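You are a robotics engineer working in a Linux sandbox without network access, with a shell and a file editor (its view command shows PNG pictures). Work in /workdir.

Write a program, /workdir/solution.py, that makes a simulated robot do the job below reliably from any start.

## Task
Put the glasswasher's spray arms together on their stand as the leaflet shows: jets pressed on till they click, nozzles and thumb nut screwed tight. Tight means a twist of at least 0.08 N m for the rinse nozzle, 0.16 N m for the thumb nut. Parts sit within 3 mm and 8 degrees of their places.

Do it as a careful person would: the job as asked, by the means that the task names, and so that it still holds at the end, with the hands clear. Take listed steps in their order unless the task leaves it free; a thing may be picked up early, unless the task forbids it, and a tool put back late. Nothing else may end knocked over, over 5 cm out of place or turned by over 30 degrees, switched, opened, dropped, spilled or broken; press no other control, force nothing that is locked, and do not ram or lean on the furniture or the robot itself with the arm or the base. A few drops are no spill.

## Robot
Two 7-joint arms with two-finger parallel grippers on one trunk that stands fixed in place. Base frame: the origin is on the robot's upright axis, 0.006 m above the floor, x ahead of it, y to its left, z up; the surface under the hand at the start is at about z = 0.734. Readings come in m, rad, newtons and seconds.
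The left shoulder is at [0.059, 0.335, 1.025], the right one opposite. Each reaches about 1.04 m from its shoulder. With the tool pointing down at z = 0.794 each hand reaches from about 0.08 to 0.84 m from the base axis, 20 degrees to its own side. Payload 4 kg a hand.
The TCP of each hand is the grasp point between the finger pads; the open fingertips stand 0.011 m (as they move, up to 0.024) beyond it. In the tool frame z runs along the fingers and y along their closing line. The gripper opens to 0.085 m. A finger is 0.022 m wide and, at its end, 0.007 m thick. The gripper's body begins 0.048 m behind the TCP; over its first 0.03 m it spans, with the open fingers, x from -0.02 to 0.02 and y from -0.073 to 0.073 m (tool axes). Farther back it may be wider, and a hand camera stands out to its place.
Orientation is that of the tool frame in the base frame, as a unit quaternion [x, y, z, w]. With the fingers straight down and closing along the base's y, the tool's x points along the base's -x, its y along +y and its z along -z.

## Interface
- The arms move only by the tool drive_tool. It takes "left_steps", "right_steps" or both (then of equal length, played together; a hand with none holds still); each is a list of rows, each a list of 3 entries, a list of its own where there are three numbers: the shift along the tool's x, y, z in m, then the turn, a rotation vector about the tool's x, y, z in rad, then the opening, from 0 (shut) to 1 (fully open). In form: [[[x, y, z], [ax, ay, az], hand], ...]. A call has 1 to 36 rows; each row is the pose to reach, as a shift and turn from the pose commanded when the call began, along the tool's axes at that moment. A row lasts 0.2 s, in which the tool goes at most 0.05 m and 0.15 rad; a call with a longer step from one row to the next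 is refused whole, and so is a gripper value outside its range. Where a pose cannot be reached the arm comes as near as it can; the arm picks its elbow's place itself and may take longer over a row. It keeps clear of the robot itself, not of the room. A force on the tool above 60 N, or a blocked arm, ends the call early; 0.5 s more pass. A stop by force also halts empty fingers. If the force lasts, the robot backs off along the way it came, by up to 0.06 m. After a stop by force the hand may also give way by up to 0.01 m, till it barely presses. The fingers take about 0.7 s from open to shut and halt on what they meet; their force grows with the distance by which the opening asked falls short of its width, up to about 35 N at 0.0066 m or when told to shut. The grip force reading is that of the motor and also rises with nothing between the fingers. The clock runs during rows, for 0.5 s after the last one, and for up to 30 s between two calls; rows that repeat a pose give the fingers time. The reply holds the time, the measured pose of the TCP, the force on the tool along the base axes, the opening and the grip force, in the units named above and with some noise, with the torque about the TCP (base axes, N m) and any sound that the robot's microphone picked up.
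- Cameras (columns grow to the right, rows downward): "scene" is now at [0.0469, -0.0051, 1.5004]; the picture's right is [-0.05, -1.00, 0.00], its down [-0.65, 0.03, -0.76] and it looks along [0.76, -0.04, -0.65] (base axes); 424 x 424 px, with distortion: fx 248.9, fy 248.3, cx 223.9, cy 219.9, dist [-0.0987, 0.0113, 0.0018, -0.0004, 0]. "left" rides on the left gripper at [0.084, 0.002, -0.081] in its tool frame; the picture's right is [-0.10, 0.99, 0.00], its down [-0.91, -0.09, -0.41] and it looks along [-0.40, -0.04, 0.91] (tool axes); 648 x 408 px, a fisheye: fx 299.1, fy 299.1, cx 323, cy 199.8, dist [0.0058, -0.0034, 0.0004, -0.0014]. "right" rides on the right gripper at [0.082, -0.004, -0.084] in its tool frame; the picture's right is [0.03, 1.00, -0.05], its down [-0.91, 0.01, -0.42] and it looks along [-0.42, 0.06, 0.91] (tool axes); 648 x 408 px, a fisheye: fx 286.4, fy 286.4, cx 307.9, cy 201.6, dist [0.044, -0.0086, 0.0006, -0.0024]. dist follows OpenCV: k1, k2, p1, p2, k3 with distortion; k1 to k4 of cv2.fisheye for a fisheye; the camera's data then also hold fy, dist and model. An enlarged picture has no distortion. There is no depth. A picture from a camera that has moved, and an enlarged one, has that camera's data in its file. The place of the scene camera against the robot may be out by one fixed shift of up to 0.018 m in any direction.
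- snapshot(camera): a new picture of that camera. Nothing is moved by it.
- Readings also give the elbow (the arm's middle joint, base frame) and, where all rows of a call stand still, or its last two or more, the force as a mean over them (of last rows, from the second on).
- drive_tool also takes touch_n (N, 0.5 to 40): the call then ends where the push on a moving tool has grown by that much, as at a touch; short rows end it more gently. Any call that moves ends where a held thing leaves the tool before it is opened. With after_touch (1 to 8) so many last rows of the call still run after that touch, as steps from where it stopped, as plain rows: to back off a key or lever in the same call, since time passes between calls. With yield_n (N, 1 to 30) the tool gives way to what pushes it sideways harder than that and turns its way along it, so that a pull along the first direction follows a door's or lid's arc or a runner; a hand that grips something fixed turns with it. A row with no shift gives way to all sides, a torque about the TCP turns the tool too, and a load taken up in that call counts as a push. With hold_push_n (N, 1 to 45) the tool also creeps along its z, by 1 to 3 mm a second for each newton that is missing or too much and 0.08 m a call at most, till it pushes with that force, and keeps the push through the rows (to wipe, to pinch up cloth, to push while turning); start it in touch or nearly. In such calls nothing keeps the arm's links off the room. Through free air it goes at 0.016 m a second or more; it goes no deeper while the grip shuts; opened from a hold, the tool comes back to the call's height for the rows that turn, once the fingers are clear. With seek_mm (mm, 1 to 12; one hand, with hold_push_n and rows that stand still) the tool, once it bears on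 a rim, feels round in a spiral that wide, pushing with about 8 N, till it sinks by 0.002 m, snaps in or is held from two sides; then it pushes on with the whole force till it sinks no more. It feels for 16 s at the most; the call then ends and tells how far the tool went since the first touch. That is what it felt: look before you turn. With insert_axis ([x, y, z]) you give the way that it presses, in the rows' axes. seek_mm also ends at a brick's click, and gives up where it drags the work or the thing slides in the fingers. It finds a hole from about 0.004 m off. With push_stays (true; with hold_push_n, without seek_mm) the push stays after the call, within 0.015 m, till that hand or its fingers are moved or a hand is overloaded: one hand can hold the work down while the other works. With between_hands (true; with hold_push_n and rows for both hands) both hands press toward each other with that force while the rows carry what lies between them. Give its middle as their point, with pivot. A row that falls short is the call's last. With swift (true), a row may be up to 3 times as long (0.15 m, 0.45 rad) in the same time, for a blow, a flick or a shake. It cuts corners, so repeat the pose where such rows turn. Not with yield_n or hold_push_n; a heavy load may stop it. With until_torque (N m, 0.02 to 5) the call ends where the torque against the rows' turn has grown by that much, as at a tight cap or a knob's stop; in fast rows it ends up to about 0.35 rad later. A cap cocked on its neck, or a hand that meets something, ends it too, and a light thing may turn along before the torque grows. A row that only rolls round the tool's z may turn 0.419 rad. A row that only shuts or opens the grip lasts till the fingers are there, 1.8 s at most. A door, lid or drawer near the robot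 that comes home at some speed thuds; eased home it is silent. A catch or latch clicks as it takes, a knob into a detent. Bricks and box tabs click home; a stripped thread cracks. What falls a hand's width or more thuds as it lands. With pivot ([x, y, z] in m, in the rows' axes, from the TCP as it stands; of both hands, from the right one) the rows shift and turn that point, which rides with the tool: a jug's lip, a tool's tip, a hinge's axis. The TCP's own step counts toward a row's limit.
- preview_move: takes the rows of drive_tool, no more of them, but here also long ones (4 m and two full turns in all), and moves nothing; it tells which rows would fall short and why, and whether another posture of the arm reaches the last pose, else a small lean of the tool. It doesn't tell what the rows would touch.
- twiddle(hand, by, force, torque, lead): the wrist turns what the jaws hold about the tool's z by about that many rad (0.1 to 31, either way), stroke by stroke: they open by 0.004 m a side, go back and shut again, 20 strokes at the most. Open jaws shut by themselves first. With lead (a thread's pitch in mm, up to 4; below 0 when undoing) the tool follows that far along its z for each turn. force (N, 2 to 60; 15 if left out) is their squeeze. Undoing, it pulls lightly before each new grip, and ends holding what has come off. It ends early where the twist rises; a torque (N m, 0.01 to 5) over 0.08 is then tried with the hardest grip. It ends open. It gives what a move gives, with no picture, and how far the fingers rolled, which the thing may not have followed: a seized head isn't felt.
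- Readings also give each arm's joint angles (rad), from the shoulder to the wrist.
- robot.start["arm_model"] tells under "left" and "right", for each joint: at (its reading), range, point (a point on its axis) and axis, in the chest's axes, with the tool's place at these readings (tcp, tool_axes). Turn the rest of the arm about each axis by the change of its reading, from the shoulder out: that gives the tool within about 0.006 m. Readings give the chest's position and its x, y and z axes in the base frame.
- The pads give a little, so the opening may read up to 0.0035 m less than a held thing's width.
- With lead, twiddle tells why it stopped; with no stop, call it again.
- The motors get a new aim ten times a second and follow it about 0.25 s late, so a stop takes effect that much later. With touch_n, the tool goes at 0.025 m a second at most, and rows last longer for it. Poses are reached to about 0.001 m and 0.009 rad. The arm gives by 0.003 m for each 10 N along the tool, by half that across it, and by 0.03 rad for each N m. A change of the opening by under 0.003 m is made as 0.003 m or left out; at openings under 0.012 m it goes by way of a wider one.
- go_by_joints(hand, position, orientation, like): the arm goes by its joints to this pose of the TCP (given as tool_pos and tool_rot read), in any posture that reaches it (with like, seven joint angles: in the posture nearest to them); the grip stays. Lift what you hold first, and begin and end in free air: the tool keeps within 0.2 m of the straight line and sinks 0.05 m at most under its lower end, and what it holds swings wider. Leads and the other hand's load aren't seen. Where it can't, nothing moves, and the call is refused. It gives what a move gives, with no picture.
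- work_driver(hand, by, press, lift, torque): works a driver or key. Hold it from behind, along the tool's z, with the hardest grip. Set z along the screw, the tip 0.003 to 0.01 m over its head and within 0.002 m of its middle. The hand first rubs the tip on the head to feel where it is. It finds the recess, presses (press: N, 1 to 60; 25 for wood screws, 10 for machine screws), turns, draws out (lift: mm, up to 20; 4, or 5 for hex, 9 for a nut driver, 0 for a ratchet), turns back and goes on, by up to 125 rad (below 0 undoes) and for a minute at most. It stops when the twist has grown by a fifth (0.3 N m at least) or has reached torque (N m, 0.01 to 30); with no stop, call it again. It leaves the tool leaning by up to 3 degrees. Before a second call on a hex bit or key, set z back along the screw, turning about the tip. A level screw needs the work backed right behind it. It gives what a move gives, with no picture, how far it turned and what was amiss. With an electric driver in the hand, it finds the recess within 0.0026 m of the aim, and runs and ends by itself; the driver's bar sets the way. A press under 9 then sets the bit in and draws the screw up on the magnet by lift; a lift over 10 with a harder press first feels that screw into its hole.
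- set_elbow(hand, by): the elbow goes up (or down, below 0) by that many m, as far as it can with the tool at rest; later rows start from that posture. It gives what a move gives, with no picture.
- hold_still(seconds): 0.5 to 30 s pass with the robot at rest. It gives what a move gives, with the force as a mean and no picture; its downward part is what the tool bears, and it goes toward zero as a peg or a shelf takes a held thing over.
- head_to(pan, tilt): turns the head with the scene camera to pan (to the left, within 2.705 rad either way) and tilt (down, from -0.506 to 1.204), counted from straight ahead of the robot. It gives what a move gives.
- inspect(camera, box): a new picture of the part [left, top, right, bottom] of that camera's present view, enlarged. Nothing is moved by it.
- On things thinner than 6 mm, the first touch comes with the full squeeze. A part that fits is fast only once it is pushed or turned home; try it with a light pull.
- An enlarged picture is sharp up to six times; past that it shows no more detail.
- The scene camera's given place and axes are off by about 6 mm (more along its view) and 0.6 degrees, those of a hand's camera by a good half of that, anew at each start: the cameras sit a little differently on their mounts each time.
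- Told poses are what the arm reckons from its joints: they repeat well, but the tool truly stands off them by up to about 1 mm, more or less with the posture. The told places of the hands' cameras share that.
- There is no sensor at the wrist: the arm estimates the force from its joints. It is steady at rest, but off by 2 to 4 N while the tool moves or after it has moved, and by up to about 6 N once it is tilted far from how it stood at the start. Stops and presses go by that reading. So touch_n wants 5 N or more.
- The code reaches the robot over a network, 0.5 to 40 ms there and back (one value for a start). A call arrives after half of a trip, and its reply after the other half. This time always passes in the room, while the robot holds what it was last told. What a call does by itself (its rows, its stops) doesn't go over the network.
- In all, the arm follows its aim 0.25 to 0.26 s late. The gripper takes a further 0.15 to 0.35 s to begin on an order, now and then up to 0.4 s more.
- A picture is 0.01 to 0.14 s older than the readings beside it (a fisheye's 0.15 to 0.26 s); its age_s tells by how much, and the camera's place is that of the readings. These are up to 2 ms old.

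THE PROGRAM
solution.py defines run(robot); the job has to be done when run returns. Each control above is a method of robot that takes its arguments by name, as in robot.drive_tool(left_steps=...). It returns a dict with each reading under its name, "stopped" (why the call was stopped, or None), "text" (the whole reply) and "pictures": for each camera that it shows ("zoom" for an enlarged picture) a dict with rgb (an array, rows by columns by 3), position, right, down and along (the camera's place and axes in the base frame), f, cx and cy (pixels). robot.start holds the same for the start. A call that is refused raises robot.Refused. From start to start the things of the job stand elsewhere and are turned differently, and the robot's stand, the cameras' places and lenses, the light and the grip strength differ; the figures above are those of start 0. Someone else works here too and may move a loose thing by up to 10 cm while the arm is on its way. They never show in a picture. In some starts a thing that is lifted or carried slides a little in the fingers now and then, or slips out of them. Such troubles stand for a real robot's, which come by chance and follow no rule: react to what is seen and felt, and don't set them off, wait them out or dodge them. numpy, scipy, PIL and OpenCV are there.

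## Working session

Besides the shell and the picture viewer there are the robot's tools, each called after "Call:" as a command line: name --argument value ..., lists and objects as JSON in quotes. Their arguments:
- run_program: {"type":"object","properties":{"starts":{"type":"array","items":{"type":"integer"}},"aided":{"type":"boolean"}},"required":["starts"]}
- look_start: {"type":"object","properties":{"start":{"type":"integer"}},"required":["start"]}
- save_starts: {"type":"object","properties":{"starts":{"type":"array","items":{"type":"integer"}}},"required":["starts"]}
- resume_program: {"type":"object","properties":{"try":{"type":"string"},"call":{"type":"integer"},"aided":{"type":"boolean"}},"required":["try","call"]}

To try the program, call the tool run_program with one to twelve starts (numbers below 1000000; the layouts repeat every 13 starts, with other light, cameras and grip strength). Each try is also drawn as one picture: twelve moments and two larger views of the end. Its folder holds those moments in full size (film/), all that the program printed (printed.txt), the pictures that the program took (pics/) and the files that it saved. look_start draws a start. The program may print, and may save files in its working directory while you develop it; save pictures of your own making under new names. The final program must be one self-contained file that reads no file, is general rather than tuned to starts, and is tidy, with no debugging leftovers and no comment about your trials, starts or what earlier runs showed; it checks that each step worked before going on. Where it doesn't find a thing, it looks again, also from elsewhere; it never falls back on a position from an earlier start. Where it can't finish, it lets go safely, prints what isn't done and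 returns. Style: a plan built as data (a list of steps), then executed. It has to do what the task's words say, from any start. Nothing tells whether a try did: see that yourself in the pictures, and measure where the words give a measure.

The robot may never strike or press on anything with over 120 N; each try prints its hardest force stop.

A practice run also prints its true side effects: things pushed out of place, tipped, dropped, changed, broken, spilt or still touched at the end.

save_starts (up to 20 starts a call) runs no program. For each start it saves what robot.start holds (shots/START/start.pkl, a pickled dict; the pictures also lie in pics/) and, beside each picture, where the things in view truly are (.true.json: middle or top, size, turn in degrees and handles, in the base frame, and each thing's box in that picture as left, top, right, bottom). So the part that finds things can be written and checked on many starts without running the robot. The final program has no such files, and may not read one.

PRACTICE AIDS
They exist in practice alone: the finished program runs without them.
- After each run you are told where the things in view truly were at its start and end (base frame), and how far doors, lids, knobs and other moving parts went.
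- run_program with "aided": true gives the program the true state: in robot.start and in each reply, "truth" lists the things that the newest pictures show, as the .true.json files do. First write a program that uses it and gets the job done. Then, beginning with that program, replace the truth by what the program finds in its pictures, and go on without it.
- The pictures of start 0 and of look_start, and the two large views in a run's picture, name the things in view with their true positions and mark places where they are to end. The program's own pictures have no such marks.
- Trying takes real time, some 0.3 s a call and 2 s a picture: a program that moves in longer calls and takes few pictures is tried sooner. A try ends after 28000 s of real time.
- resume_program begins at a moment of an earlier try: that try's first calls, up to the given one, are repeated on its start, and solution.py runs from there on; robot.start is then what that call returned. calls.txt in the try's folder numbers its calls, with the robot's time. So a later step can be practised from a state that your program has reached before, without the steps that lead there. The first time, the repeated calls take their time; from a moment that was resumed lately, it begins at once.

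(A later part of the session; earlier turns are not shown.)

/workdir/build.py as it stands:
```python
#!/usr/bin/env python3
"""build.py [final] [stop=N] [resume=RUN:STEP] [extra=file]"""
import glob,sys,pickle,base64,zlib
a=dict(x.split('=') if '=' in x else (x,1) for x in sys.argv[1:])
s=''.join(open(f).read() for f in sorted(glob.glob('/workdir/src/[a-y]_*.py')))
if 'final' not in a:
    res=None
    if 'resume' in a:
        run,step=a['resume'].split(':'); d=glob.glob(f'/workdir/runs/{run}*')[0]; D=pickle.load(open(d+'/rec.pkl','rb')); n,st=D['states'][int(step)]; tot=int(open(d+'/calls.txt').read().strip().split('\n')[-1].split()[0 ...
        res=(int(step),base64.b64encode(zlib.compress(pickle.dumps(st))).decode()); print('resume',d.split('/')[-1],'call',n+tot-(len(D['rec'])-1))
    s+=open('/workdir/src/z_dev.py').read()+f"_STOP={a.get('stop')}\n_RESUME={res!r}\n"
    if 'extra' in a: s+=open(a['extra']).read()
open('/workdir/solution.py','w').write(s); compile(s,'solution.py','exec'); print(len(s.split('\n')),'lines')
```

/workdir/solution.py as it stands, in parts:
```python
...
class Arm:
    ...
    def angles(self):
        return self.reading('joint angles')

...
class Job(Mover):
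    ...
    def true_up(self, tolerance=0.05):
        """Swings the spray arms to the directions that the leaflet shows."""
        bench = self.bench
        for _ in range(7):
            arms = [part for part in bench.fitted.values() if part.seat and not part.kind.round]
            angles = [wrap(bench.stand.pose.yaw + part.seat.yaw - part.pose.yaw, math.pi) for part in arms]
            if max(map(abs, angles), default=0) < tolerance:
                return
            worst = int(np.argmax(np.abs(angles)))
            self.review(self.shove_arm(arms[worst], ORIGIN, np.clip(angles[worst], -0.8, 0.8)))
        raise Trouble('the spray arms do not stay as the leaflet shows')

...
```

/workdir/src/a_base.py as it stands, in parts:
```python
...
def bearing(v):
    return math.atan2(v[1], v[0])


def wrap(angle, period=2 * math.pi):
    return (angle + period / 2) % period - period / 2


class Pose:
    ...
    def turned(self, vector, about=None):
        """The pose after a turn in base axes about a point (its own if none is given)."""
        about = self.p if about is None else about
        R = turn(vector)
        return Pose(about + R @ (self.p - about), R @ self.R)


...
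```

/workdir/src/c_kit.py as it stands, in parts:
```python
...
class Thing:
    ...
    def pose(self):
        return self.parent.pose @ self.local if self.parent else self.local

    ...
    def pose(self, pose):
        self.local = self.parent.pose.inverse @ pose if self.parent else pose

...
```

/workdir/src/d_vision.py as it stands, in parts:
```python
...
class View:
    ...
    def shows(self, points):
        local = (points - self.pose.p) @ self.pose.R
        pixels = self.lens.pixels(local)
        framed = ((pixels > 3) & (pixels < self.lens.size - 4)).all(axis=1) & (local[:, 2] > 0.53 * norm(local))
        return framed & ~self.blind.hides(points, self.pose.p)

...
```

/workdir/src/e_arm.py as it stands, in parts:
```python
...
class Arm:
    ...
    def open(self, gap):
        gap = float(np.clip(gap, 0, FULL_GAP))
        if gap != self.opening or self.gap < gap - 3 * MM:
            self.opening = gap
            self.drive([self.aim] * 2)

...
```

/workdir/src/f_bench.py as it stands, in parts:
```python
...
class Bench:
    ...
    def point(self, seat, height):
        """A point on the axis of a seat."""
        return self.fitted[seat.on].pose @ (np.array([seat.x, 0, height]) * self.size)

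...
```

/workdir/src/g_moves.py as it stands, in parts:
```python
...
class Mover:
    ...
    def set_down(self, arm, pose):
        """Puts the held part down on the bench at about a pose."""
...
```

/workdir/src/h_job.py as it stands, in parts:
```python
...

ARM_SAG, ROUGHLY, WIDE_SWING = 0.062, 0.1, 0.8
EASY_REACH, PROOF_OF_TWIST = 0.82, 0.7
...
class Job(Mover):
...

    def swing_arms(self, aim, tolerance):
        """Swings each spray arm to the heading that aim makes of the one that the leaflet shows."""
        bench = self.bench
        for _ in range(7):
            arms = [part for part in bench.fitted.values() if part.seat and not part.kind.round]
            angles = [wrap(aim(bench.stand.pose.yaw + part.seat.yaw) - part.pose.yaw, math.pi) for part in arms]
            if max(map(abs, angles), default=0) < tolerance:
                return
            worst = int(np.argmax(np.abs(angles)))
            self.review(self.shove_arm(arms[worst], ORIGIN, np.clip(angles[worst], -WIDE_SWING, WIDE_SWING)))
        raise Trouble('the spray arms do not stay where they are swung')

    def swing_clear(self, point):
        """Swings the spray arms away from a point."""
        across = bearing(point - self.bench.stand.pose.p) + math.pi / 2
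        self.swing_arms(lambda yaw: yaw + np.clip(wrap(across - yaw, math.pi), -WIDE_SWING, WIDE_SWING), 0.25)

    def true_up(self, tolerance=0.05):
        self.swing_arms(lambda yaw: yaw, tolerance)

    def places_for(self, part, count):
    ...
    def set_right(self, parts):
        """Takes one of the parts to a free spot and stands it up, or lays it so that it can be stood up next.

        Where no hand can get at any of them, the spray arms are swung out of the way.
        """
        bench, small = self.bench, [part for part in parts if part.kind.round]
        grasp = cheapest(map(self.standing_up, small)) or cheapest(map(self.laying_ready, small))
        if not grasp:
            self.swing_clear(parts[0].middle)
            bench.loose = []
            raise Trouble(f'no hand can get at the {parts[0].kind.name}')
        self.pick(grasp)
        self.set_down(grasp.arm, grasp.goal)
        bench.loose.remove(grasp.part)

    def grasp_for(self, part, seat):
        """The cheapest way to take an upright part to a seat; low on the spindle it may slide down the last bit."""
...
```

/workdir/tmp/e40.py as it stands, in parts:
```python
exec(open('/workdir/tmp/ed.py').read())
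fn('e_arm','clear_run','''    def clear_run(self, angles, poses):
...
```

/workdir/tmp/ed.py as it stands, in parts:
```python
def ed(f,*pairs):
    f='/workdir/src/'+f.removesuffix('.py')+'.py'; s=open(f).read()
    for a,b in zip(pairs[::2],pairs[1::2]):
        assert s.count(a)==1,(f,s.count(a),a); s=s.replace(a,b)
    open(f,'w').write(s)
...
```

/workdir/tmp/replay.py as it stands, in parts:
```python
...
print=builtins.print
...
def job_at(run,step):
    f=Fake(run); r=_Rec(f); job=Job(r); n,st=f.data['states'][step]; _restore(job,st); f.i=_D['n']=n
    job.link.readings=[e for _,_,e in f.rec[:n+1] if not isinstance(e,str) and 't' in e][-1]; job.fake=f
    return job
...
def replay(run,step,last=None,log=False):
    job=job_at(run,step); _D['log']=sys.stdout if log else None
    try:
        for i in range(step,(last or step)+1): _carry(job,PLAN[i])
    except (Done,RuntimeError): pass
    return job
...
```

```bash
cd /workdir && cat tmp/ed.py && python3 - <<'EOF'
p='/workdir/src/h_job.py'; s=open(p).read()
def rep(a,b):
    global s
    assert s.count(a)==1,a
    s=s.replace(a,b)
rep('''    def swing_arms(self, aim, tolerance):
        """Swings each spray arm to the heading that aim makes of the one that the leaflet shows."""
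''','''    def true_up(self, tolerance=0.05, offset=0.0):
        """Swings the spray arms to the headings that the leaflet shows, or to an offset from them."""
''')
rep("angles = [wrap(aim(bench.stand.pose.yaw + part.seat.yaw) - part.pose.yaw, math.pi) for part in arms]",
    "angles = [wrap(bench.stand.pose.yaw + part.seat.yaw + offset - part.pose.yaw, math.pi) for part in arms]")
rep('''        """Swings the spray arms away from a point."""
        across = bearing(point - self.bench.stand.pose.p) + math.pi / 2
        self.swing_arms(lambda yaw: yaw + np.clip(wrap(across - yaw, math.pi), -WIDE_SWING, WIDE_SWING), 0.25)

    def true_up(self, tolerance=0.05):
        self.swing_arms(lambda yaw: yaw, tolerance)
''','''        """Swings the spray arms so that a point lies between their ends."""
        stand, sector = self.bench.stand.pose, math.pi / (2 if 'rinse arm' in self.bench.fitted else 1)
        offset = wrap(bearing(point - stand.p) + sector / 2 - stand.yaw, sector)
        self.true_up(2 * ROUGHLY, np.clip(offset, -WIDE_SWING, WIDE_SWING))
''')
rep('''        self.set_down(grasp.arm, grasp.goal)
        bench.loose.remove(grasp.part)
''','''        self.set_down(grasp.arm, grasp.goal)
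        bench.loose.remove(grasp.part)
        self.true_up(ROUGHLY)
''')
open(p,'w').write(s)
EOF
grep -n "BAR_GRIPS =" -A2 src/c_kit.py; grep -n "def wrap" -A3 src/a_base.py
cat > tmp/s6.py <<'EOF'
exec(open('/workdir/tmp/replay.py').read())
class Go(Exception): pass
for s in range(40,52):
  res=[]
  for step in (7,10,12,17):
    job=job_at(f'042_start{s}',step); b=job.bench
    def op(*a): raise Go
    for a in job.arms: a.open=op
    job.review=lambda *a:None; sh=job.shove
    def shove(thing,grips,width,shift,angle):
        try: sh(thing,grips,width,shift,angle)
        except Go: thing.pose=thing.pose.turned(angle*Z,b.stand.pose.p)
    job.shove=shove; o=''; keep=[(t,t.pose) for t in b.fitted.values() if t.seat and not t.kind.round]
    for off in (.785,-.785):
        for t,p in keep: t.pose=p
        try: job.true_up(.2,off); o+='+'; job.true_up(.1); o+='+'
        except Trouble as e: o+='['+str(e).split()[-2]+']'
        o+=' '
    res.append(f'{step}:{o}')
  print(s,*res,flush=True)
EOF
time python3 tmp/s6.py
```

```text
def ed(f,*pairs):
    f='/workdir/src/'+f.removesuffix('.py')+'.py'; s=open(f).read()
    for a,b in zip(pairs[::2],pairs[1::2]):
        assert s.count(a)==1,(f,s.count(a),a); s=s.replace(a,b)
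    open(f,'w').write(s)
def fn(f,name,new):
    """replace a def (any indent) by new text"""
    import re
    f='/workdir/src/'+f.removesuffix('.py')+'.py'; L=open(f).read().split('\n')
    i=[k for k,l in enumerate(L) if re.match(r'\s*def '+name+r'\(',l)]; assert len(i)==1,(name,i); i=i[0]
    ind=len(L[i])-len(L[i].lstrip()); j=i+1
    while j<len(L) and (not L[j].strip() or len(L[j])-len(L[j].lstrip())>ind): j+=1
    while not L[j-1].strip(): j-=1
    L[i:j]=new.strip('\n').split('\n') if new.strip() else []
    if not new.strip():
        while i<len(L) and not L[i].strip() and not L[i-1].strip() and (ind or not L[i-2].strip()): del L[i]
    open(f,'w').write('\n'.join(L))
6:BAR_GRIPS = {'wash arm': ((44, 92), 27, 4), 'rinse arm': ((44, 62), 13, 3)}
7-PLATE = np.array([75, 60, 12])
8-PROPPED, LYING, ON_SPOUT, HEAD_DOWN = 0.5, math.pi / 2, 2.55, math.pi
47:def wrap(angle, period=2 * math.pi):
48-    return (angle + period / 2) % period - period / 2
49-
50-Traceback (most recent call last):
  File "/workdir/tmp/s6.py", line 6, in <module>
    job=job_at(f'042_start{s}',step); b=job.bench
  File "<string>", line 30, in job_at
  File "<string>", line 11, in __init__
FileNotFoundError: [Errno 2] No such file or directory: '/workdir/runs/042_start40/rec.pkl'

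real	0m0.317s
user	0m0.445s
sys	0m0.028s
```

```bash
cd /workdir && ls -d runs/041* | tr '\n' ' '; sed -i "s/^for s in range(40,52):/for s in sorted(glob.glob('\/workdir\/runs\/041_*\/')):/; s/job_at(f'042_start{s}',step)/job_at(s.split('\/')[-2],step)/; s/print(s,\*res/print(s.split('\/')[-2],*res/" tmp/s6.py && time python3 tmp/s6.py
```

```text
runs/041_start27 runs/041_start28 runs/041_start29 runs/041_start30 runs/041_start31 runs/041_start32 runs/041_start34 runs/041_start35 runs/041_start36 runs/041_start37 runs/041_start38 runs/041_start39 041_start27 7:++ ++  10:++ ++  12:++ ++  17:++ ++ 
041_start28 7:++ ++  10:++ ++  12:++ ++  17:++ ++ 
041_start29 7:++ ++  10:++ ++  12:[wash] ++  17:[wash] ++ 
041_start30 7:++ ++  10:++ ++  12:++ ++  17:++ ++ 
041_start31 7:[wash] ++  10:[wash] ++  12:[wash] ++  17:[wash] ++ 
041_start32 7:++ ++  10:++ ++  12:[wash] ++  17:[wash] ++ 
041_start34 7:++ ++  10:++ ++  12:++ ++  17:[wash] ++ 
041_start35 7:++ ++  10:++ ++  12:++ ++  17:++ ++ 
041_start36 7:++ ++  10:++ ++  12:++ ++  17:++ ++ 
041_start37 7:++ ++  10:++ ++  12:++ ++  17:++ ++ 
041_start38 7:++ ++  10:++ ++  12:++ ++  17:++ ++ 
041_start39 7:++ [wash]  10:++ [wash]  12:++ [wash]  17:++ [wash] 
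real	0m40.688s
user	0m39.153s
sys	0m1.696s
```

```bash
cd /workdir && cp src/h_job.py /tmp/h_job.keep && sed -i 's/np.clip(angles\[worst\], -WIDE_SWING, WIDE_SWING)/np.clip(angles[worst], -0.4, 0.4)/' src/h_job.py && time python3 tmp/s6.py; cp /tmp/h_job.keep src/h_job.py; grep -h "shove" runs/041_start*/log.txt | head -40 | cut -c1-150
```

```text
041_start27 7:++ ++  10:++ ++  12:++ ++  17:++ ++ 
041_start28 7:++ ++  10:++ ++  12:++ ++  17:++ ++ 
041_start29 7:++ ++  10:++ ++  12:++ ++  17:++ ++ 
041_start30 7:++ ++  10:++ ++  12:++ ++  17:++ ++ 
041_start31 7:++ ++  10:++ ++  12:++ ++  17:++ ++ 
041_start32 7:++ ++  10:++ ++  12:++ ++  17:++ ++ 
041_start34 7:++ ++  10:++ ++  12:++ ++  17:++ ++ 
041_start35 7:++ ++  10:++ ++  12:++ ++  17:++ ++ 
041_start36 7:++ ++  10:++ ++  12:++ ++  17:++ ++ 
041_start37 7:++ ++  10:++ ++  12:++ ++  17:++ ++ 
041_start38 7:++ ++  10:++ ++  12:++ ++  17:++ ++ 
041_start39 7:++ ++  10:++ ++  12:++ ++  17:++ ++ 
real	1m32.714s
user	1m31.140s
sys	0m1.740s
```

```bash
cd /workdir && python3 - <<'EOF'
exec(open('/workdir/tmp/ed.py').read())
ed('h_job','ARM_SAG, ROUGHLY, WIDE_SWING = 0.062, 0.1, 0.8','ARM_SAG, ROUGHLY, ONE_SWING = 0.062, 0.1, 0.4',
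 'np.clip(angles[worst], -WIDE_SWING, WIDE_SWING)','np.clip(angles[worst], -ONE_SWING, ONE_SWING)',
 'np.clip(offset, -WIDE_SWING, WIDE_SWING)','np.clip(offset, -2 * ONE_SWING, 2 * ONE_SWING)',
 '''        for _ in range(7):
            arms = [part''','''        for _ in range(10):
            arms = [part''')
EOF
./build.py final; awk 'length>120' solution.py; grep -n "WIDE_SWING\|swing_arms" solution.py; python3 -m pyflakes solution.py 2>&1 | head; python3 - <<'EOF'
import ast,re,collections
s=open('/workdir/solution.py').read(); t=ast.parse(s)
w=collections.Counter(re.findall(r'[A-Za-z_]\w*',s))
names=set()
for n in ast.walk(t):
    if isinstance(n,(ast.FunctionDef,ast.ClassDef)): names.add(n.name)
    if isinstance(n,ast.Name) and isinstance(n.ctx,ast.Store): names.add(n.id)
    if isinstance(n,ast.Attribute) and isinstance(n.ctx,ast.Store): names.add(n.attr)
print('used once:',sorted(n for n in names if w[n]==1))
for f in ast.walk(t):
    if isinstance(f,ast.FunctionDef):
        st={n.id for n in ast.walk(f) if isinstance(n,ast.Name) and isinstance(n.ctx,ast.Store)}|{a.arg for a in f.args.args}
        ld={n.id for n in ast.walk(f) if isinstance(n,ast.Name) and isinstance(n.ctx,ast.Load)}
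        u=st-ld-{'_','self'}
        if u: print(f.name,u)
import builtins,symtable
g={x.get_name() for x in symtable.symtable(s,'s','exec').get_symbols() if x.is_assigned() or x.is_imported() or x.is_namespace()}
def walk(tb):
    for x in tb.get_symbols():
        if x.is_global() and x.get_name() not in g and not hasattr(builtins,x.get_name()): print('undefined',tb.get_name(),x.get_name())
    for c in tb.get_children(): walk(c)
walk(symtable.symtable(s,'s','exec'))
EOF
grep -n "#" solution.py; grep -n "open(\"\|open('\|truth\|pickle" solution.py; head -30 solution.py; cp solution.py old/solution_044.py; cp -r src old/src_044
```

```text
2292 lines
python3.13: No module named pyflakes
used once: ['__matmul__']
21:# ---------------------------------------------------------------- geometry
125:# ---------------------------------------------------------------- shapes
290:# ---------------------------------------------------------------- the kit and the hand
429:# ---------------------------------------------------------------- seeing
647:# ---------------------------------------------------------------- the arms
1005:# ---------------------------------------------------------------- what is known of the bench
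1271:# ---------------------------------------------------------------- moving about the bench
1681:# ---------------------------------------------------------------- the steps of the job
2241:# ---------------------------------------------------------------- the plan
"""Puts a glasswasher's spray arms together on their stand."""
import copy
import itertools
import math
from collections import namedtuple

import cv2
import numpy as np
from scipy.optimize import least_squares
from scipy.spatial.transform import Rotation

MM = 0.001
X, Y, Z = np.eye(3)
ORIGIN = np.zeros(3)


class Trouble(Exception):
    """A step did not work out; it may be tried again after a new look."""


# ---------------------------------------------------------------- geometry

def unit(v):
    return v / np.linalg.norm(v, axis=-1, keepdims=True)


def norm(v):
    return np.linalg.norm(v, axis=-1)
```

Call:
run_program --starts '[52,53,54,55,56,57,58,59,60,61,62,63]' --aided false

```text
start 52: the program ran to its end; ended at 1240 s after 589 calls; force stops 0; side effects: none; picture: runs/044_start52/film.png
truly, at the start (base frame, m): spindle stand middle [0.729, -0.067, 0.806], turned -69.0 degrees; bearing bush middle [0.573, -0.329, 0.745], turned -89.0 degrees; wash arm middle [0.743, 0.354, 0.752], turned -10.0 degrees; spacer sleeve middle [0.744, -0.363, 0.754], turned 157.0 degrees; rinse arm middle [0.677, -0.484, 0.749], turned -16.0 degrees; bearing bush middle [0.548, -0.384, 0.745], turned 11.0 degrees; wash jet middle [0.791, 0.259, 0.747], turned 75.0 degrees; wash jet middle [0.689, 0.273, 0.747], turned -137.0 degrees; wash jet middle [0.675, 0.203, 0.747], turned 87.0 degrees; wash jet middle [0.776, 0.178, 0.747], turned 176.0 degrees; rinse nozzle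 middle [0.655, -0.345, 0.749], turned 145.0 degrees; rinse nozzle middle [0.632, -0.388, 0.749], turned -6.0 degrees; thumb nut middle [0.718, -0.422, 0.748], turned -159.0 degrees; parts tray middle [0.673, -0.405, 0.741], turned -95.0 degrees
truly, at the end (base frame, m): spindle stand middle [0.729, -0.067, 0.806], turned -69.0 degrees; bearing bush middle [0.729, -0.067, 0.763], turned -23.0 degrees; wash arm middle [0.729, -0.067, 0.785], turned -67.0 degrees; spacer sleeve middle [0.73, -0.067, 0.812], turned 178.0 degrees; rinse arm middle [0.729, -0.067, 0.84], turned 20.0 degrees; bearing bush middle [0.73, -0.067, 0.857], turned 31.0 degrees; wash jet middle [0.68, 0.051, 0.801], turned 5.0 degrees; wash jet middle [0.756, -0.131, 0.801], turned 168.0 degrees; wash jet middle [0.778, -0.185, 0.801], turned 33.0 degrees; wash jet middle [0.702, -0.003, 0.801], turned 135.0 degrees; rinse nozzle middle [0.634, -0.102, 0.854], turned 146.0 degrees; rinse nozzle middle [0.824, -0.032, 0.854], turned 13.0 degrees; thumb nut middle [0.729, -0.067, 0.876], turned 168.0 degrees
calibrate the hand cameras: the wash arm is not where it was seen
The spray arms are assembled.

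start 53: the program ran to its end; ended at 761 s after 438 calls; force stops 0; side effects: none; picture: runs/044_start53/film.png
truly, at the start (base frame, m): spindle stand middle [0.724, -0.079, 0.812], turned -85.0 degrees; bearing bush middle [0.556, -0.307, 0.759], turned 52.0 degrees; wash arm middle [0.679, 0.3, 0.765], turned 169.0 degrees; spacer sleeve middle [0.727, -0.329, 0.767], turned -76.0 degrees; rinse arm middle [0.694, -0.472, 0.763], turned -172.0 degrees; bearing bush middle [0.554, -0.382, 0.759], turned -163.0 degrees; wash jet middle [0.763, 0.207, 0.761], turned -121.0 degrees; wash jet middle [0.671, -0.36, 0.761], turned -62.0 degrees; wash jet middle [0.648, 0.17, 0.761], turned 170.0 degrees; wash jet middle [0.758, 0.141, 0.761], turned 121.0 degrees; rinse nozzle middle [0.658, -0.294, 0.762], turned -162.0 degrees; rinse nozzle middle [0.633, 0.232, 0.762], turned -63.0 degrees; thumb nut middle [0.717, -0.388, 0.762], turned -127.0 degrees; parts tray middle [0.68, -0.388, 0.756], turned -84.0 degrees; parts tray middle [0.694, 0.234, 0.756], turned -94.0 degrees
truly, at the end (base frame, m): spindle stand middle [0.723, -0.08, 0.812], turned -85.0 degrees; bearing bush middle [0.556, -0.307, 0.759], turned 52.0 degrees; wash arm middle [0.723, -0.08, 0.794], turned 55.0 degrees; spacer sleeve middle [0.727, -0.329, 0.767], turned -76.0 degrees; rinse arm middle [0.694, -0.472, 0.763], turned -172.0 degrees; bearing bush middle [0.724, -0.08, 0.775], turned 164.0 degrees; wash jet middle [0.758, -0.031, 0.807], turned -170.0 degrees; wash jet middle [0.66, -0.171, 0.807], turned -128.0 degrees; wash jet middle [0.689, -0.129, 0.807], turned 120.0 degrees; wash jet middle [0.787, 0.011, 0.809], turned 138.0 degrees;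 rinse nozzle middle [0.658, -0.294, 0.762], turned -162.0 degrees; rinse nozzle middle [0.633, 0.232, 0.762], turned -63.0 degrees; thumb nut middle [0.717, -0.388, 0.762], turned -127.0 degrees
click on jet 4: the jet does not click
click on jet 4: the jet does not click
click on jet 4: the jet does not click
click on jet 4: the jet does not click
click on jet 4: the jet does not click
click on jet 4: the jet does not click
click on jet 4: the jet does not click
Not done: click on jet 4; put on the sleeve; put on the rinse arm; put on nozzle 1; put on nozzle 2; screw nozzle 1 tight; screw nozzle 2 tight; put on the upper bush; put on the thumb nut; screw the thumb nut tight; set the arms as the leaflet shows

start 54: the program ran to its end; ended at 1237 s after 573 calls; force stops 0; side effects: none; picture: runs/044_start54/film.png
truly, at the start (base frame, m): spindle stand middle [0.699, -0.029, 0.809], turned -96.0 degrees; bearing bush middle [0.786, -0.261, 0.751], turned 75.0 degrees; wash arm middle [0.677, 0.295, 0.758], turned -180.0 degrees; spacer sleeve middle [0.78, -0.196, 0.759], turned 161.0 degrees; rinse arm middle [0.757, -0.384, 0.755], turned -162.0 degrees; bearing bush middle [0.644, -0.327, 0.751], turned 173.0 degrees; wash jet middle [0.732, 0.211, 0.753], turned -114.0 degrees; wash jet middle [0.664, 0.201, 0.753], turned -167.0 degrees; wash jet middle [0.658, 0.124, 0.753], turned 74.0 degrees; wash jet middle [0.755, 0.113, 0.753], turned -55.0 degrees; rinse nozzle middle [0.693, -0.198, 0.755], turned 6.0 degrees; rinse nozzle middle [0.719, -0.267, 0.755], turned 52.0 degrees; thumb nut middle [0.614, -0.203, 0.754], turned 109.0 degrees; parts tray middle [0.694, 0.22, 0.747], turned -94.0 degrees
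truly, at the end (base frame, m): spindle stand middle [0.699, -0.029, 0.809], turned -96.0 degrees; bearing bush middle [0.699, -0.029, 0.858], turned 102.0 degrees; wash arm middle [0.698, -0.029, 0.789], turned 87.0 degrees; spacer sleeve middle [0.699, -0.029, 0.815], turned 172.0 degrees; rinse arm middle [0.699, -0.029, 0.842], turned 174.0 degrees; bearing bush middle [0.699, -0.029, 0.768], turned -161.0 degrees; wash jet middle [0.702, 0.037, 0.804], turned -136.0 degrees; wash jet middle [0.692, -0.152, 0.804], turned 172.0 degrees; wash jet middle [0.695, -0.096, 0.804], turned 11.0 degrees; wash jet middle [0.705, 0.093, 0.804], turned -76.0 degrees; rinse nozzle middle [0.602, -0.02, 0.856], turned -67.0 degrees; rinse nozzle middle [0.795, -0.039, 0.856], turned 54.0 degrees; thumb nut middle [0.699, -0.029, 0.877], turned 97.0 degrees
The spray arms are assembled.

start 55: the program ran to its end; ended at 1309 s after 630 calls; force stops 0; side effects: none; picture: runs/044_start55/film.png
truly, at the start (base frame, m): spindle stand middle [0.726, -0.132, 0.816], turned -104.0 degrees; bearing bush middle [0.763, -0.37, 0.758], turned -75.0 degrees; wash arm middle [0.699, 0.249, 0.764], turned -158.0 degrees; spacer sleeve middle [0.751, -0.295, 0.766], turned -79.0 degrees; rinse arm middle [0.685, -0.453, 0.762], turned -163.0 degrees; bearing bush middle [0.572, -0.381, 0.758], turned 18.0 degrees; wash jet middle [0.754, 0.162, 0.76], turned -138.0 degrees; wash jet middle [0.641, 0.174, 0.76], turned 94.0 degrees; wash jet middle [0.66, -0.29, 0.76], turned -46.0 degrees; wash jet middle [0.783, 0.104, 0.76], turned -23.0 degrees; rinse nozzle middle [0.683, 0.087, 0.761], turned -134.0 degrees; rinse nozzle middle [0.654, -0.38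, 0.761], turned 88.0 degrees; thumb nut middle [0.56, -0.328, 0.761], turned 61.0 degrees; parts tray middle [0.704, 0.187, 0.753], turned -87.0 degrees; parts tray middle [0.687, -0.391, 0.753], turned -88.0 degrees
truly, at the end (base frame, m): spindle stand middle [0.726, -0.132, 0.816], turned -104.0 degrees; bearing bush middle [0.726, -0.132, 0.865], turned -53.0 degrees; wash arm middle [0.726, -0.132, 0.796], turned -105.0 degrees; spacer sleeve middle [0.726, -0.132, 0.822], turned -53.0 degrees; rinse arm middle [0.726, -0.132, 0.849], turned 166.0 degrees; bearing bush middle [0.726, -0.132, 0.775], turned 80.0 degrees; wash jet middle [0.709, -0.196, 0.811], turned -137.0 degrees; wash jet middle [0.743, -0.068, 0.811], turned 83.0 degrees; wash jet middle [0.757, -0.013, 0.811], turned -30.0 degrees; wash jet middle [0.695, -0.25, 0.811], turned -52.0 degrees; rinse nozzle middle [0.632, -0.108, 0.863], turned 24.0 degrees; rinse nozzle middle [0.82, -0.156, 0.863], turned -105.0 degrees; thumb nut middle [0.726, -0.132, 0.884], turned 9.0 degrees
The spray arms are assembled.

start 56: the program ran to its end; ended at 1313 s after 630 calls; force stops 0; side effects: none; picture: runs/044_start56/film.png
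truly, at the start (base frame, m): spindle stand middle [0.687, -0.054, 0.795], turned -105.0 degrees; bearing bush middle [0.606, -0.309, 0.741], turned -108.0 degrees; wash arm middle [0.651, 0.363, 0.747], turned 168.0 degrees; spacer sleeve middle [0.782, -0.233, 0.748], turned -94.0 degrees; rinse arm middle [0.696, -0.418, 0.745], turned -172.0 degrees; bearing bush middle [0.79, -0.322, 0.741], turned 117.0 degrees; wash jet middle [0.729, 0.288, 0.743], turned 176.0 degrees; wash jet middle [0.644, 0.277, 0.743], turned -27.0 degrees; wash jet middle [0.704, -0.23, 0.743], turned 47.0 degrees; wash jet middle [0.651, 0.243, 0.743], turned 158.0 degrees; rinse nozzle middle [0.702, -0.318, 0.744], turned -124.0 degrees; rinse nozzle middle [0.755, 0.237, 0.744], turned -82.0 degrees; thumb nut middle [0.596, -0.231, 0.744], turned -4.0 degrees; parts tray middle [0.672, 0.312, 0.737], turned -81.0 degrees
truly, at the end (base frame, m): spindle stand middle [0.686, -0.054, 0.795], turned -105.0 degrees; bearing bush middle [0.686, -0.054, 0.757], turned -93.0 degrees; wash arm middle [0.686, -0.054, 0.776], turned 76.0 degrees; spacer sleeve middle [0.687, -0.053, 0.801], turned -125.0 degrees; rinse arm middle [0.687, -0.054, 0.825], turned 166.0 degrees; bearing bush middle [0.687, -0.054, 0.841], turned 137.0 degrees; wash jet middle [0.701, 0.006, 0.79], turned 129.0 degrees; wash jet middle [0.658, -0.165, 0.79], turned -13.0 degrees; wash jet middle [0.714, 0.057, 0.79], turned 153.0 degrees; wash jet middle [0.671, -0.114, 0.79], turned 172.0 degrees; rinse nozzle middle [0.775, -0.076, 0.838], turned 9.0 degrees; rinse nozzle middle [0.599, -0.031, 0.838], turned 8.0 degrees; thumb nut middle [0.686, -0.054, 0.858], turned 151.0 degrees; parts tray middle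 [0.672, 0.312, 0.737], turned -81.0 degrees
put on nozzle 2: the nozzle is not where it was seen
The spray arms are assembled.

start 57: the program ran to its end; ended at 1300 s after 618 calls; force stops 0; side effects: none; picture: runs/044_start57/film.png
truly, at the start (base frame, m): spindle stand middle [0.715, 0.01, 0.815], turned -116.0 degrees; bearing bush middle [0.744, -0.304, 0.76], turned -177.0 degrees; wash arm middle [0.693, 0.401, 0.766], turned -179.0 degrees; spacer sleeve middle [0.743, -0.249, 0.768], turned -36.0 degrees; rinse arm middle [0.671, -0.402, 0.764], turned 179.0 degrees; bearing bush middle [0.593, -0.321, 0.76], turned 163.0 degrees; wash jet middle [0.766, 0.305, 0.762], turned -108.0 degrees; wash jet middle [0.668, 0.269, 0.762], turned 126.0 degrees; wash jet middle [0.648, 0.228, 0.762], turned 131.0 degrees; wash jet middle [0.661, -0.328, 0.762], turned 23.0 degrees; rinse nozzle middle [0.681, -0.227, 0.764], turned -7.0 degrees; rinse nozzle middle [0.758, 0.2, 0.764], turned -11.0 degrees; thumb nut middle [0.57, -0.215, 0.763], turned -39.0 degrees; parts tray middle [0.699, 0.314, 0.757], turned -88.0 degrees; parts tray middle [0.692, -0.314, 0.757], turned -92.0 degrees
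truly, at the end (base frame, m): spindle stand middle [0.715, 0.01, 0.815], turned -116.0 degrees; bearing bush middle [0.715, 0.01, 0.862], turned -145.0 degrees; wash arm middle [0.715, 0.01, 0.796], turned -117.0 degrees; spacer sleeve middle [0.715, 0.009, 0.821], turned -31.0 degrees; rinse arm middle [0.715, 0.009, 0.846], turned 154.0 degrees; bearing bush middle [0.715, 0.01, 0.776], turned -147.0 degrees; wash jet middle [0.663, -0.094, 0.81], turned -163.0 degrees; wash jet middle [0.744, 0.066, 0.81], turned 69.0 degrees; wash jet middle [0.768, 0.114, 0.81], turned 135.0 degrees; wash jet middle [0.687, -0.046, 0.81], turned 26.0 degrees; rinse nozzle middle [0.798, -0.031, 0.859], turned -6.0 degrees; rinse nozzle middle [0.632, 0.05, 0.859], turned 64.0 degrees; thumb nut middle [0.715, 0.01, 0.879], turned 19.0 degrees
The spray arms are assembled.

start 58: the program ran to its end; ended at 1391 s after 671 calls; force stops 0; side effects: none; picture: runs/044_start58/film.png
truly, at the start (base frame, m): spindle stand middle [0.721, -0.096, 0.812], turned -104.0 degrees; bearing bush middle [0.608, -0.265, 0.755], turned 136.0 degrees; wash arm middle [0.745, 0.321, 0.761], turned 177.0 degrees; spacer sleeve middle [0.779, -0.279, 0.763], turned 143.0 degrees; rinse arm middle [0.702, -0.455, 0.759], turned -17.0 degrees; bearing bush middle [0.574, -0.344, 0.755], turned 22.0 degrees; wash jet middle [0.776, 0.183, 0.757], turned 38.0 degrees; wash jet middle [0.68, 0.204, 0.757], turned 150.0 degrees; wash jet middle [0.648, 0.143, 0.757], turned -47.0 degrees; wash jet middle [0.79, 0.132, 0.757], turned -93.0 degrees; rinse nozzle middle [0.652, -0.301, 0.758], turned 34.0 degrees; rinse nozzle middle [0.667, -0.366, 0.758], turned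 -19.0 degrees; thumb nut middle [0.734, -0.371, 0.758], turned 137.0 degrees; parts tray middle [0.695, -0.382, 0.751], turned -97.0 degrees
truly, at the end (base frame, m): spindle stand middle [0.721, -0.096, 0.812], turned -104.0 degrees; bearing bush middle [0.722, -0.096, 0.859], turned 80.0 degrees; wash arm middle [0.721, -0.097, 0.792], turned 77.0 degrees; spacer sleeve middle [0.722, -0.097, 0.818], turned 126.0 degrees; rinse arm middle [0.722, -0.097, 0.844], turned -13.0 degrees; bearing bush middle [0.722, -0.097, 0.772], turned 84.0 degrees; wash jet middle [0.736, -0.034, 0.807], turned 20.0 degrees; wash jet middle [0.707, -0.16, 0.807], turned 151.0 degrees; wash jet middle [0.694, -0.213, 0.807], turned -74.0 degrees; wash jet middle [0.749, 0.019, 0.807], turned -76.0 degrees; rinse nozzle middle [0.813, -0.118, 0.857], turned -16.0 degrees; rinse nozzle middle [0.63, -0.076, 0.857], turned -70.0 degrees; thumb nut middle [0.721, -0.096, 0.878], turned 3.0 degrees
The spray arms are assembled.

start 59: the program ran to its end; ended at 1530 s after 727 calls; force stops 0; side effects: none; picture: runs/044_start59/film.png
truly, at the start (base frame, m): spindle stand middle [0.725, -0.052, 0.813], turned -127.0 degrees; bearing bush middle [0.593, -0.318, 0.752], turned 69.0 degrees; wash arm middle [0.654, 0.292, 0.759], turned 14.0 degrees; spacer sleeve middle [0.749, -0.329, 0.761], turned 24.0 degrees; rinse arm middle [0.706, -0.442, 0.756], turned -170.0 degrees; bearing bush middle [0.613, -0.408, 0.752], turned 134.0 degrees; wash jet middle [0.751, 0.182, 0.754], turned -77.0 degrees; wash jet middle [0.637, 0.196, 0.754], turned 175.0 degrees; wash jet middle [0.67, 0.144, 0.754], turned -168.0 degrees; wash jet middle [0.752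, 0.136, 0.754], turned 82.0 degrees; rinse nozzle middle [0.657, -0.314, 0.756], turned -36.0 degrees; rinse nozzle middle [0.673, -0.393, 0.756], turned -6.0 degrees; thumb nut middle [0.755, -0.387, 0.755], turned -107.0 degrees; parts tray middle [0.684, 0.206, 0.748], turned -71.0 degrees; parts tray middle [0.711, -0.389, 0.748], turned -87.0 degrees
truly, at the end (base frame, m): spindle stand middle [0.726, -0.052, 0.813], turned -127.0 degrees; bearing bush middle [0.726, -0.052, 0.77], turned 76.0 degrees; wash arm middle [0.726, -0.052, 0.792], turned 52.0 degrees; spacer sleeve middle [0.726, -0.052, 0.82], turned 64.0 degrees; rinse arm middle [0.726, -0.052, 0.847], turned 141.0 degrees; bearing bush middle [0.725, -0.051, 0.865], turned -174.0 degrees; wash jet middle [0.683, -0.106, 0.808], turned -66.0 degrees; wash jet middle [0.805, 0.049, 0.808], turned 171.0 degrees; wash jet middle [0.769, 0.003, 0.808], turned 158.0 degrees; wash jet middle [0.646, -0.153, 0.808], turned 46.0 degrees; rinse nozzle middle [0.805, -0.116, 0.862], turned -43.0 degrees; rinse nozzle middle [0.646, 0.012, 0.862], turned 62.0 degrees; thumb nut middle [0.726, -0.052, 0.884], turned 53.0 degrees
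The spray arms are assembled.

start 60: the program ran to its end; ended at 1163 s after 547 calls; force stops 0; side effects: none; picture: runs/044_start60/film.png
truly, at the start (base frame, m): spindle stand middle [0.632, -0.458, 0.816], turned -121.0 degrees; bearing bush middle [0.326, -0.554, 0.76], turned 180.0 degrees; wash arm middle [0.834, -0.162, 0.766], turned 146.0 degrees; spacer sleeve middle [0.446, -0.627, 0.768], turned 122.0 degrees; rinse arm middle [0.318, -0.724, 0.764], turned 162.0 degrees; bearing bush middle [0.405, -0.698, 0.76], turned 115.0 degrees; wash jet middle [0.805, -0.271, 0.762], turned -43.0 degrees; wash jet middle [0.348, -0.643, 0.762], turned 55.0 degrees; wash jet middle [0.377, -0.572, 0.762], turned -118.0 degrees; rinse nozzle middle [0.68, -0.254, 0.763], turned 3.0 degrees; rinse nozzle middle [0.748, -0.17, 0.763], turned 153.0 degrees; thumb nut middle [0.281, -0.606, 0.763], turned -39.0 degrees; parts tray middle [0.375, -0.667, 0.756], turned -125.0 degrees; glasswasher arm set leaflet middle [0.682, -0.808, 0.882], turned -126.0 degrees
truly, at the end (base frame, m): spindle stand middle [0.632, -0.458, 0.816], turned -121.0 degrees; bearing bush middle [0.632, -0.458, 0.862], turned -134.0 degrees; wash arm middle [0.632, -0.458, 0.797], turned -121.0 degrees; spacer sleeve middle [0.632, -0.458, 0.821], turned 159.0 degrees; rinse arm middle [0.631, -0.458, 0.847], turned 147.0 degrees; bearing bush middle [0.632, -0.458, 0.777], turned 130.0 degrees; wash jet middle [0.571, -0.558, 0.811], turned -104.0 degrees; wash jet middle [0.693, -0.357, 0.811], turned 102.0 degrees; wash jet middle [0.665, -0.403, 0.811], turned -89.0 degrees; wash jet middle [0.599, -0.512, 0.811], turned -149.0 degrees;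 rinse nozzle middle [0.709, -0.509, 0.86], turned -92.0 degrees; rinse nozzle middle [0.554, -0.408, 0.86], turned 87.0 degrees; thumb nut middle [0.632, -0.458, 0.88], turned -151.0 degrees; parts tray middle [0.375, -0.667, 0.756], turned -125.0 degrees
calibrate the hand cameras: the bush is not where it was seen
The spray arms are assembled.

start 61: the program ran to its end; ended at 931 s after 502 calls; force stops 0; side effects: none; picture: runs/044_start61/film.png
truly, at the start (base frame, m): spindle stand middle [0.568, -0.441, 0.808], turned -153.0 degrees; bearing bush middle [0.308, -0.529, 0.75], turned -92.0 degrees; wash arm middle [0.836, -0.176, 0.757], turned 126.0 degrees; spacer sleeve middle [0.421, -0.673, 0.758], turned 140.0 degrees; rinse arm middle [0.277, -0.725, 0.754], turned 141.0 degrees; bearing bush middle [0.248, -0.599, 0.75], turned 55.0 degrees; wash jet middle [0.761, -0.234, 0.752], turned -30.0 degrees; wash jet middle [0.713, -0.27, 0.752], turned -96.0 degrees; wash jet middle [0.759, -0.307, 0.752], turned 161.0 degrees; rinse nozzle middle [0.347, -0.596, 0.754], turned -46.0 degrees; rinse nozzle middle [0.338, -0.653, 0.754], turned 2.0 degrees; thumb nut middle [0.373, -0.692, 0.753], turned 158.0 degrees; parts tray middle [0.334, -0.679, 0.746], turned -131.0 degrees; glasswasher arm set leaflet middle [0.653, -0.775, 0.872], turned -134.0 degrees
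truly, at the end (base frame, m): spindle stand middle [0.568, -0.441, 0.808], turned -153.0 degrees; bearing bush middle [0.308, -0.529, 0.75], turned -92.0 degrees; wash arm middle [0.568, -0.441, 0.788], turned -153.0 degrees; spacer sleeve middle [0.568, -0.44, 0.814], turned 135.0 degrees; rinse arm middle [0.568, -0.441, 0.841], turned 116.0 degrees; bearing bush middle [0.568, -0.441, 0.767], turned -115.0 degrees; wash jet middle [0.46, -0.495, 0.803], turned -18.0 degrees; wash jet middle [0.51, -0.47, 0.803], turned -77.0 degrees; wash jet middle [0.677, -0.386, 0.803], turned -83.0 degrees; wash jet middle [0.627, -0.411, 0.803], turned 145.0 degrees; rinse nozzle middle [0.346, -0.597, 0.754], turned -61.0 degrees; rinse nozzle middle [0.611, -0.528, 0.852], turned 1.0 degrees; thumb nut middle [0.373, -0.692, 0.753], turned 157.0 degrees; parts tray middle [0.334, -0.679, 0.746], turned -131.0 degrees
put on the wash arm: the right arm was stopped: stopped in row 7 (right hand): the held thing left the tool; the commanded pose is now the measured one
put on the wash arm: the wash arm is no longer between the fingers
put on nozzle 2: the wash arm cannot be made out on the stand
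put on nozzle 2: the wash arm cannot be made out on the stand
put on nozzle 2: the wash arm cannot be made out on the stand
put on nozzle 2: the wash arm cannot be made out on the stand
put on nozzle 2: the wash arm cannot be made out on the stand
put on nozzle 2: the wash arm cannot be made out on the stand
put on nozzle 2: the wash arm cannot be made out on the stand
Not done: put on nozzle 2; screw nozzle 1 tight; screw nozzle 2 tight; put on the upper bush; put on the thumb nut; screw the thumb nut tight; set the arms as the leaflet shows

start 62: the program ran to its end; ended at 1281 s after 634 calls; force stops 0; side effects: none; picture: runs/044_start62/film.png
truly, at the start (base frame, m): spindle stand middle [0.606, -0.483, 0.811], turned -96.0 degrees; bearing bush middle [0.306, -0.553, 0.755], turned 7.0 degrees; wash arm middle [0.854, -0.155, 0.761], turned 166.0 degrees; spacer sleeve middle [0.48, -0.628, 0.763], turned -60.0 degrees; rinse arm middle [0.327, -0.739, 0.759], turned 153.0 degrees; bearing bush middle [0.445, -0.697, 0.755], turned 103.0 degrees; wash jet middle [0.75, -0.185, 0.757], turned -94.0 degrees; wash jet middle [0.347, -0.657, 0.757], turned 39.0 degrees; wash jet middle [0.385, -0.593, 0.757], turned 41.0 degrees; rinse nozzle middle [0.869, -0.226, 0.758], turned 95.0 degrees; thumb nut middle [0.302, -0.613, 0.758], turned -35.0 degrees; parts tray middle [0.381, -0.679, 0.751], turned -122.0 degrees
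truly, at the end (base frame, m): spindle stand middle [0.606, -0.483, 0.811], turned -96.0 degrees; bearing bush middle [0.605, -0.483, 0.857], turned 15.0 degrees; wash arm middle [0.606, -0.484, 0.791], turned 86.0 degrees; spacer sleeve middle [0.606, -0.484, 0.816], turned 22.0 degrees; rinse arm middle [0.606, -0.484, 0.842], turned 175.0 degrees; bearing bush middle [0.606, -0.483, 0.771], turned 127.0 degrees; wash jet middle [0.611, -0.42, 0.806], turned -95.0 degrees; wash jet middle [0.615, -0.367, 0.806], turned -86.0 degrees; wash jet middle [0.601, -0.547, 0.806], turned 109.0 degrees; wash jet middle [0.597, -0.6, 0.806], turned 45.0 degrees; rinse nozzle middle [0.698, -0.492, 0.855], turned -146.0 degrees; rinse nozzle middle [0.513, -0.475, 0.855], turned 58.0 degrees; thumb nut middle [0.606, -0.483, 0.875], turned 14.0 degrees; parts tray middle [0.381, -0.679, 0.751], turned -122.0 degrees
click on jet 1: the jet does not click
The spray arms are assembled.

start 63: the program ran to its end; ended at 1278 s after 602 calls; force stops 0; side effects: none; picture: runs/044_start63/film.png
truly, at the start (base frame, m): spindle stand middle [0.707, -0.096, 0.811], turned -95.0 degrees; bearing bush middle [0.519, -0.38, 0.755], turned -100.0 degrees; wash arm middle [0.699, 0.233, 0.761], turned -20.0 degrees; spacer sleeve middle [0.681, -0.335, 0.763], turned -3.0 degrees; rinse arm middle [0.625, -0.508, 0.759], turned -177.0 degrees; bearing bush middle [0.671, -0.412, 0.755], turned 157.0 degrees; wash jet middle [0.742, 0.148, 0.757], turned 22.0 degrees; wash jet middle [0.667, 0.168, 0.757], turned 156.0 degrees; wash jet middle [0.633, -0.415, 0.757], turned -41.0 degrees; wash jet middle [0.657, 0.092, 0.757], turned 106.0 degrees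; rinse nozzle middle [0.609, -0.331, 0.758], turned -129.0 degrees; rinse nozzle middle [0.767, 0.048, 0.758], turned 165.0 degrees; thumb nut middle [0.539, -0.425, 0.758], turned 59.0 degrees; parts tray middle [0.635, -0.435, 0.751], turned -86.0 degrees; parts tray middle [0.711, 0.158, 0.751], turned -93.0 degrees; glasswasher arm set leaflet middle [0.96, -0.428, 0.877], turned -92.0 degrees
truly, at the end (base frame, m): spindle stand middle [0.707, -0.096, 0.811], turned -95.0 degrees; bearing bush middle [0.707, -0.096, 0.859], turned -45.0 degrees; wash arm middle [0.707, -0.096, 0.792], turned -96.0 degrees; spacer sleeve middle [0.707, -0.096, 0.817], turned 10.0 degrees; rinse arm middle [0.707, -0.096, 0.843], turned 175.0 degrees; bearing bush middle [0.707, -0.096, 0.772], turned -160.0 degrees; wash jet middle [0.72, 0.022, 0.806], turned 15.0 degrees; wash jet middle [0.714, -0.033, 0.806], turned 134.0 degrees; wash jet middle [0.694, -0.214, 0.806], turned -61.0 degrees; wash jet middle [0.7, -0.16, 0.806], turned 97.0 degrees; rinse nozzle middle [0.8, -0.105, 0.856], turned 5.0 degrees; rinse nozzle middle [0.613, -0.088, 0.856], turned -77.0 degrees; thumb nut middle [0.707, -0.096, 0.877], turned -80.0 degrees; parts tray middle [0.635, -0.435, 0.751], turned -86.0 degrees
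The spray arms are assembled.
```

```bash
cd /workdir; ls runs/044_start53 runs/044_start53/film; ls runs/044_start53/pics | tail -40 | tr '\n' ' '; tail -n 150 runs/044_start53/calls.txt | cut -c1-200 | head -70
```

```text
runs/044_start53:
calls.txt
film
film.png
pics
printed.txt
solution.py

runs/044_start53/film:
00_0s.png
01_32s.png
02_57s.png
03_96s.png
04_125s.png
05_181s.png
06_238s.png
07_332s.png
08_416s.png
09_577s.png
10_678s.png
11_761s.png
357_zoom.json 357_zoom.png 360_zoom.json 360_zoom.png 362_zoom.json 362_zoom.png 379_zoom.json 379_zoom.png 383_zoom.json 383_zoom.png 388_zoom.json 388_zoom.png 390_zoom.json 390_zoom.png 407_zoom.json 407_zoom.png 412_zoom.json 412_zoom.png 415_zoom.json 415_zoom.png 418_zoom.json 418_zoom.png 434_zoom.json 434_zoom.png 437_zoom.json 437_zoom.png 441_zoom.json 441_zoom.png 443_zoom.json 443_zoom.png 460_zoom.json 460_zoom.png 463_zoom.json 463_zoom.png 466_zoom.json 466_zoom.png 468_zoom.json 468_zoom.png 485_zoom.json 485_zoom.png 289 494.5 s go_by_joints
290 495.8 s drive_tool
291 495.9 s inspect
292 498.2 s drive_tool
293 501.8 s drive_tool
294 501.8 s inspect
295 503.9 s drive_tool
296 503.9 s inspect
297 505.9 s drive_tool
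298 507.3 s drive_tool
299 513.2 s drive_tool
300 514.6 s drive_tool
301 515.9 s drive_tool
302 517.2 s drive_tool
303 518.5 s drive_tool
304 519.9 s drive_tool
305 521.7 s drive_tool
306 523.0 s drive_tool
307 524.8 s drive_tool
308 526.7 s drive_tool
309 528.8 s drive_tool
310 530.7 s drive_tool
311 533.1 s drive_tool
312 533.1 s inspect
313 535.1 s drive_tool
314 537.6 s drive_tool
315 537.6 s inspect
316 540.0 s drive_tool
317 543.6 s drive_tool
318 543.6 s inspect
319 545.7 s drive_tool
320 545.7 s inspect
321 547.8 s drive_tool
322 549.1 s drive_tool
323 554.9 s drive_tool
324 556.2 s drive_tool
325 557.5 s drive_tool
326 558.8 s drive_tool
327 560.1 s drive_tool
328 561.5 s drive_tool
329 563.3 s drive_tool
330 564.6 s drive_tool
331 566.4 s drive_tool
332 568.3 s drive_tool
333 570.4 s drive_tool
334 572.3 s drive_tool
335 575.3 s drive_tool
336 575.3 s inspect
337 577.3 s drive_tool
338 580.6 s drive_tool
339 580.6 s inspect
340 583.0 s drive_tool
341 586.1 s go_by_joints
342 589.4 s go_by_joints
343 591.9 s drive_tool
344 591.9 s inspect
345 594.3 s drive_tool
346 594.3 s inspect
347 596.3 s drive_tool
348 597.6 s drive_tool
349 603.6 s drive_tool
350 604.9 s drive_tool
351 606.2 s drive_tool
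352 607.5 s drive_tool
353 608.8 s drive_tool
354 610.1 s drive_tool
355 612.0 s drive_tool
356 613.3 s drive_tool
357 615.1 s drive_tool
358 617.0 s drive_tool
```

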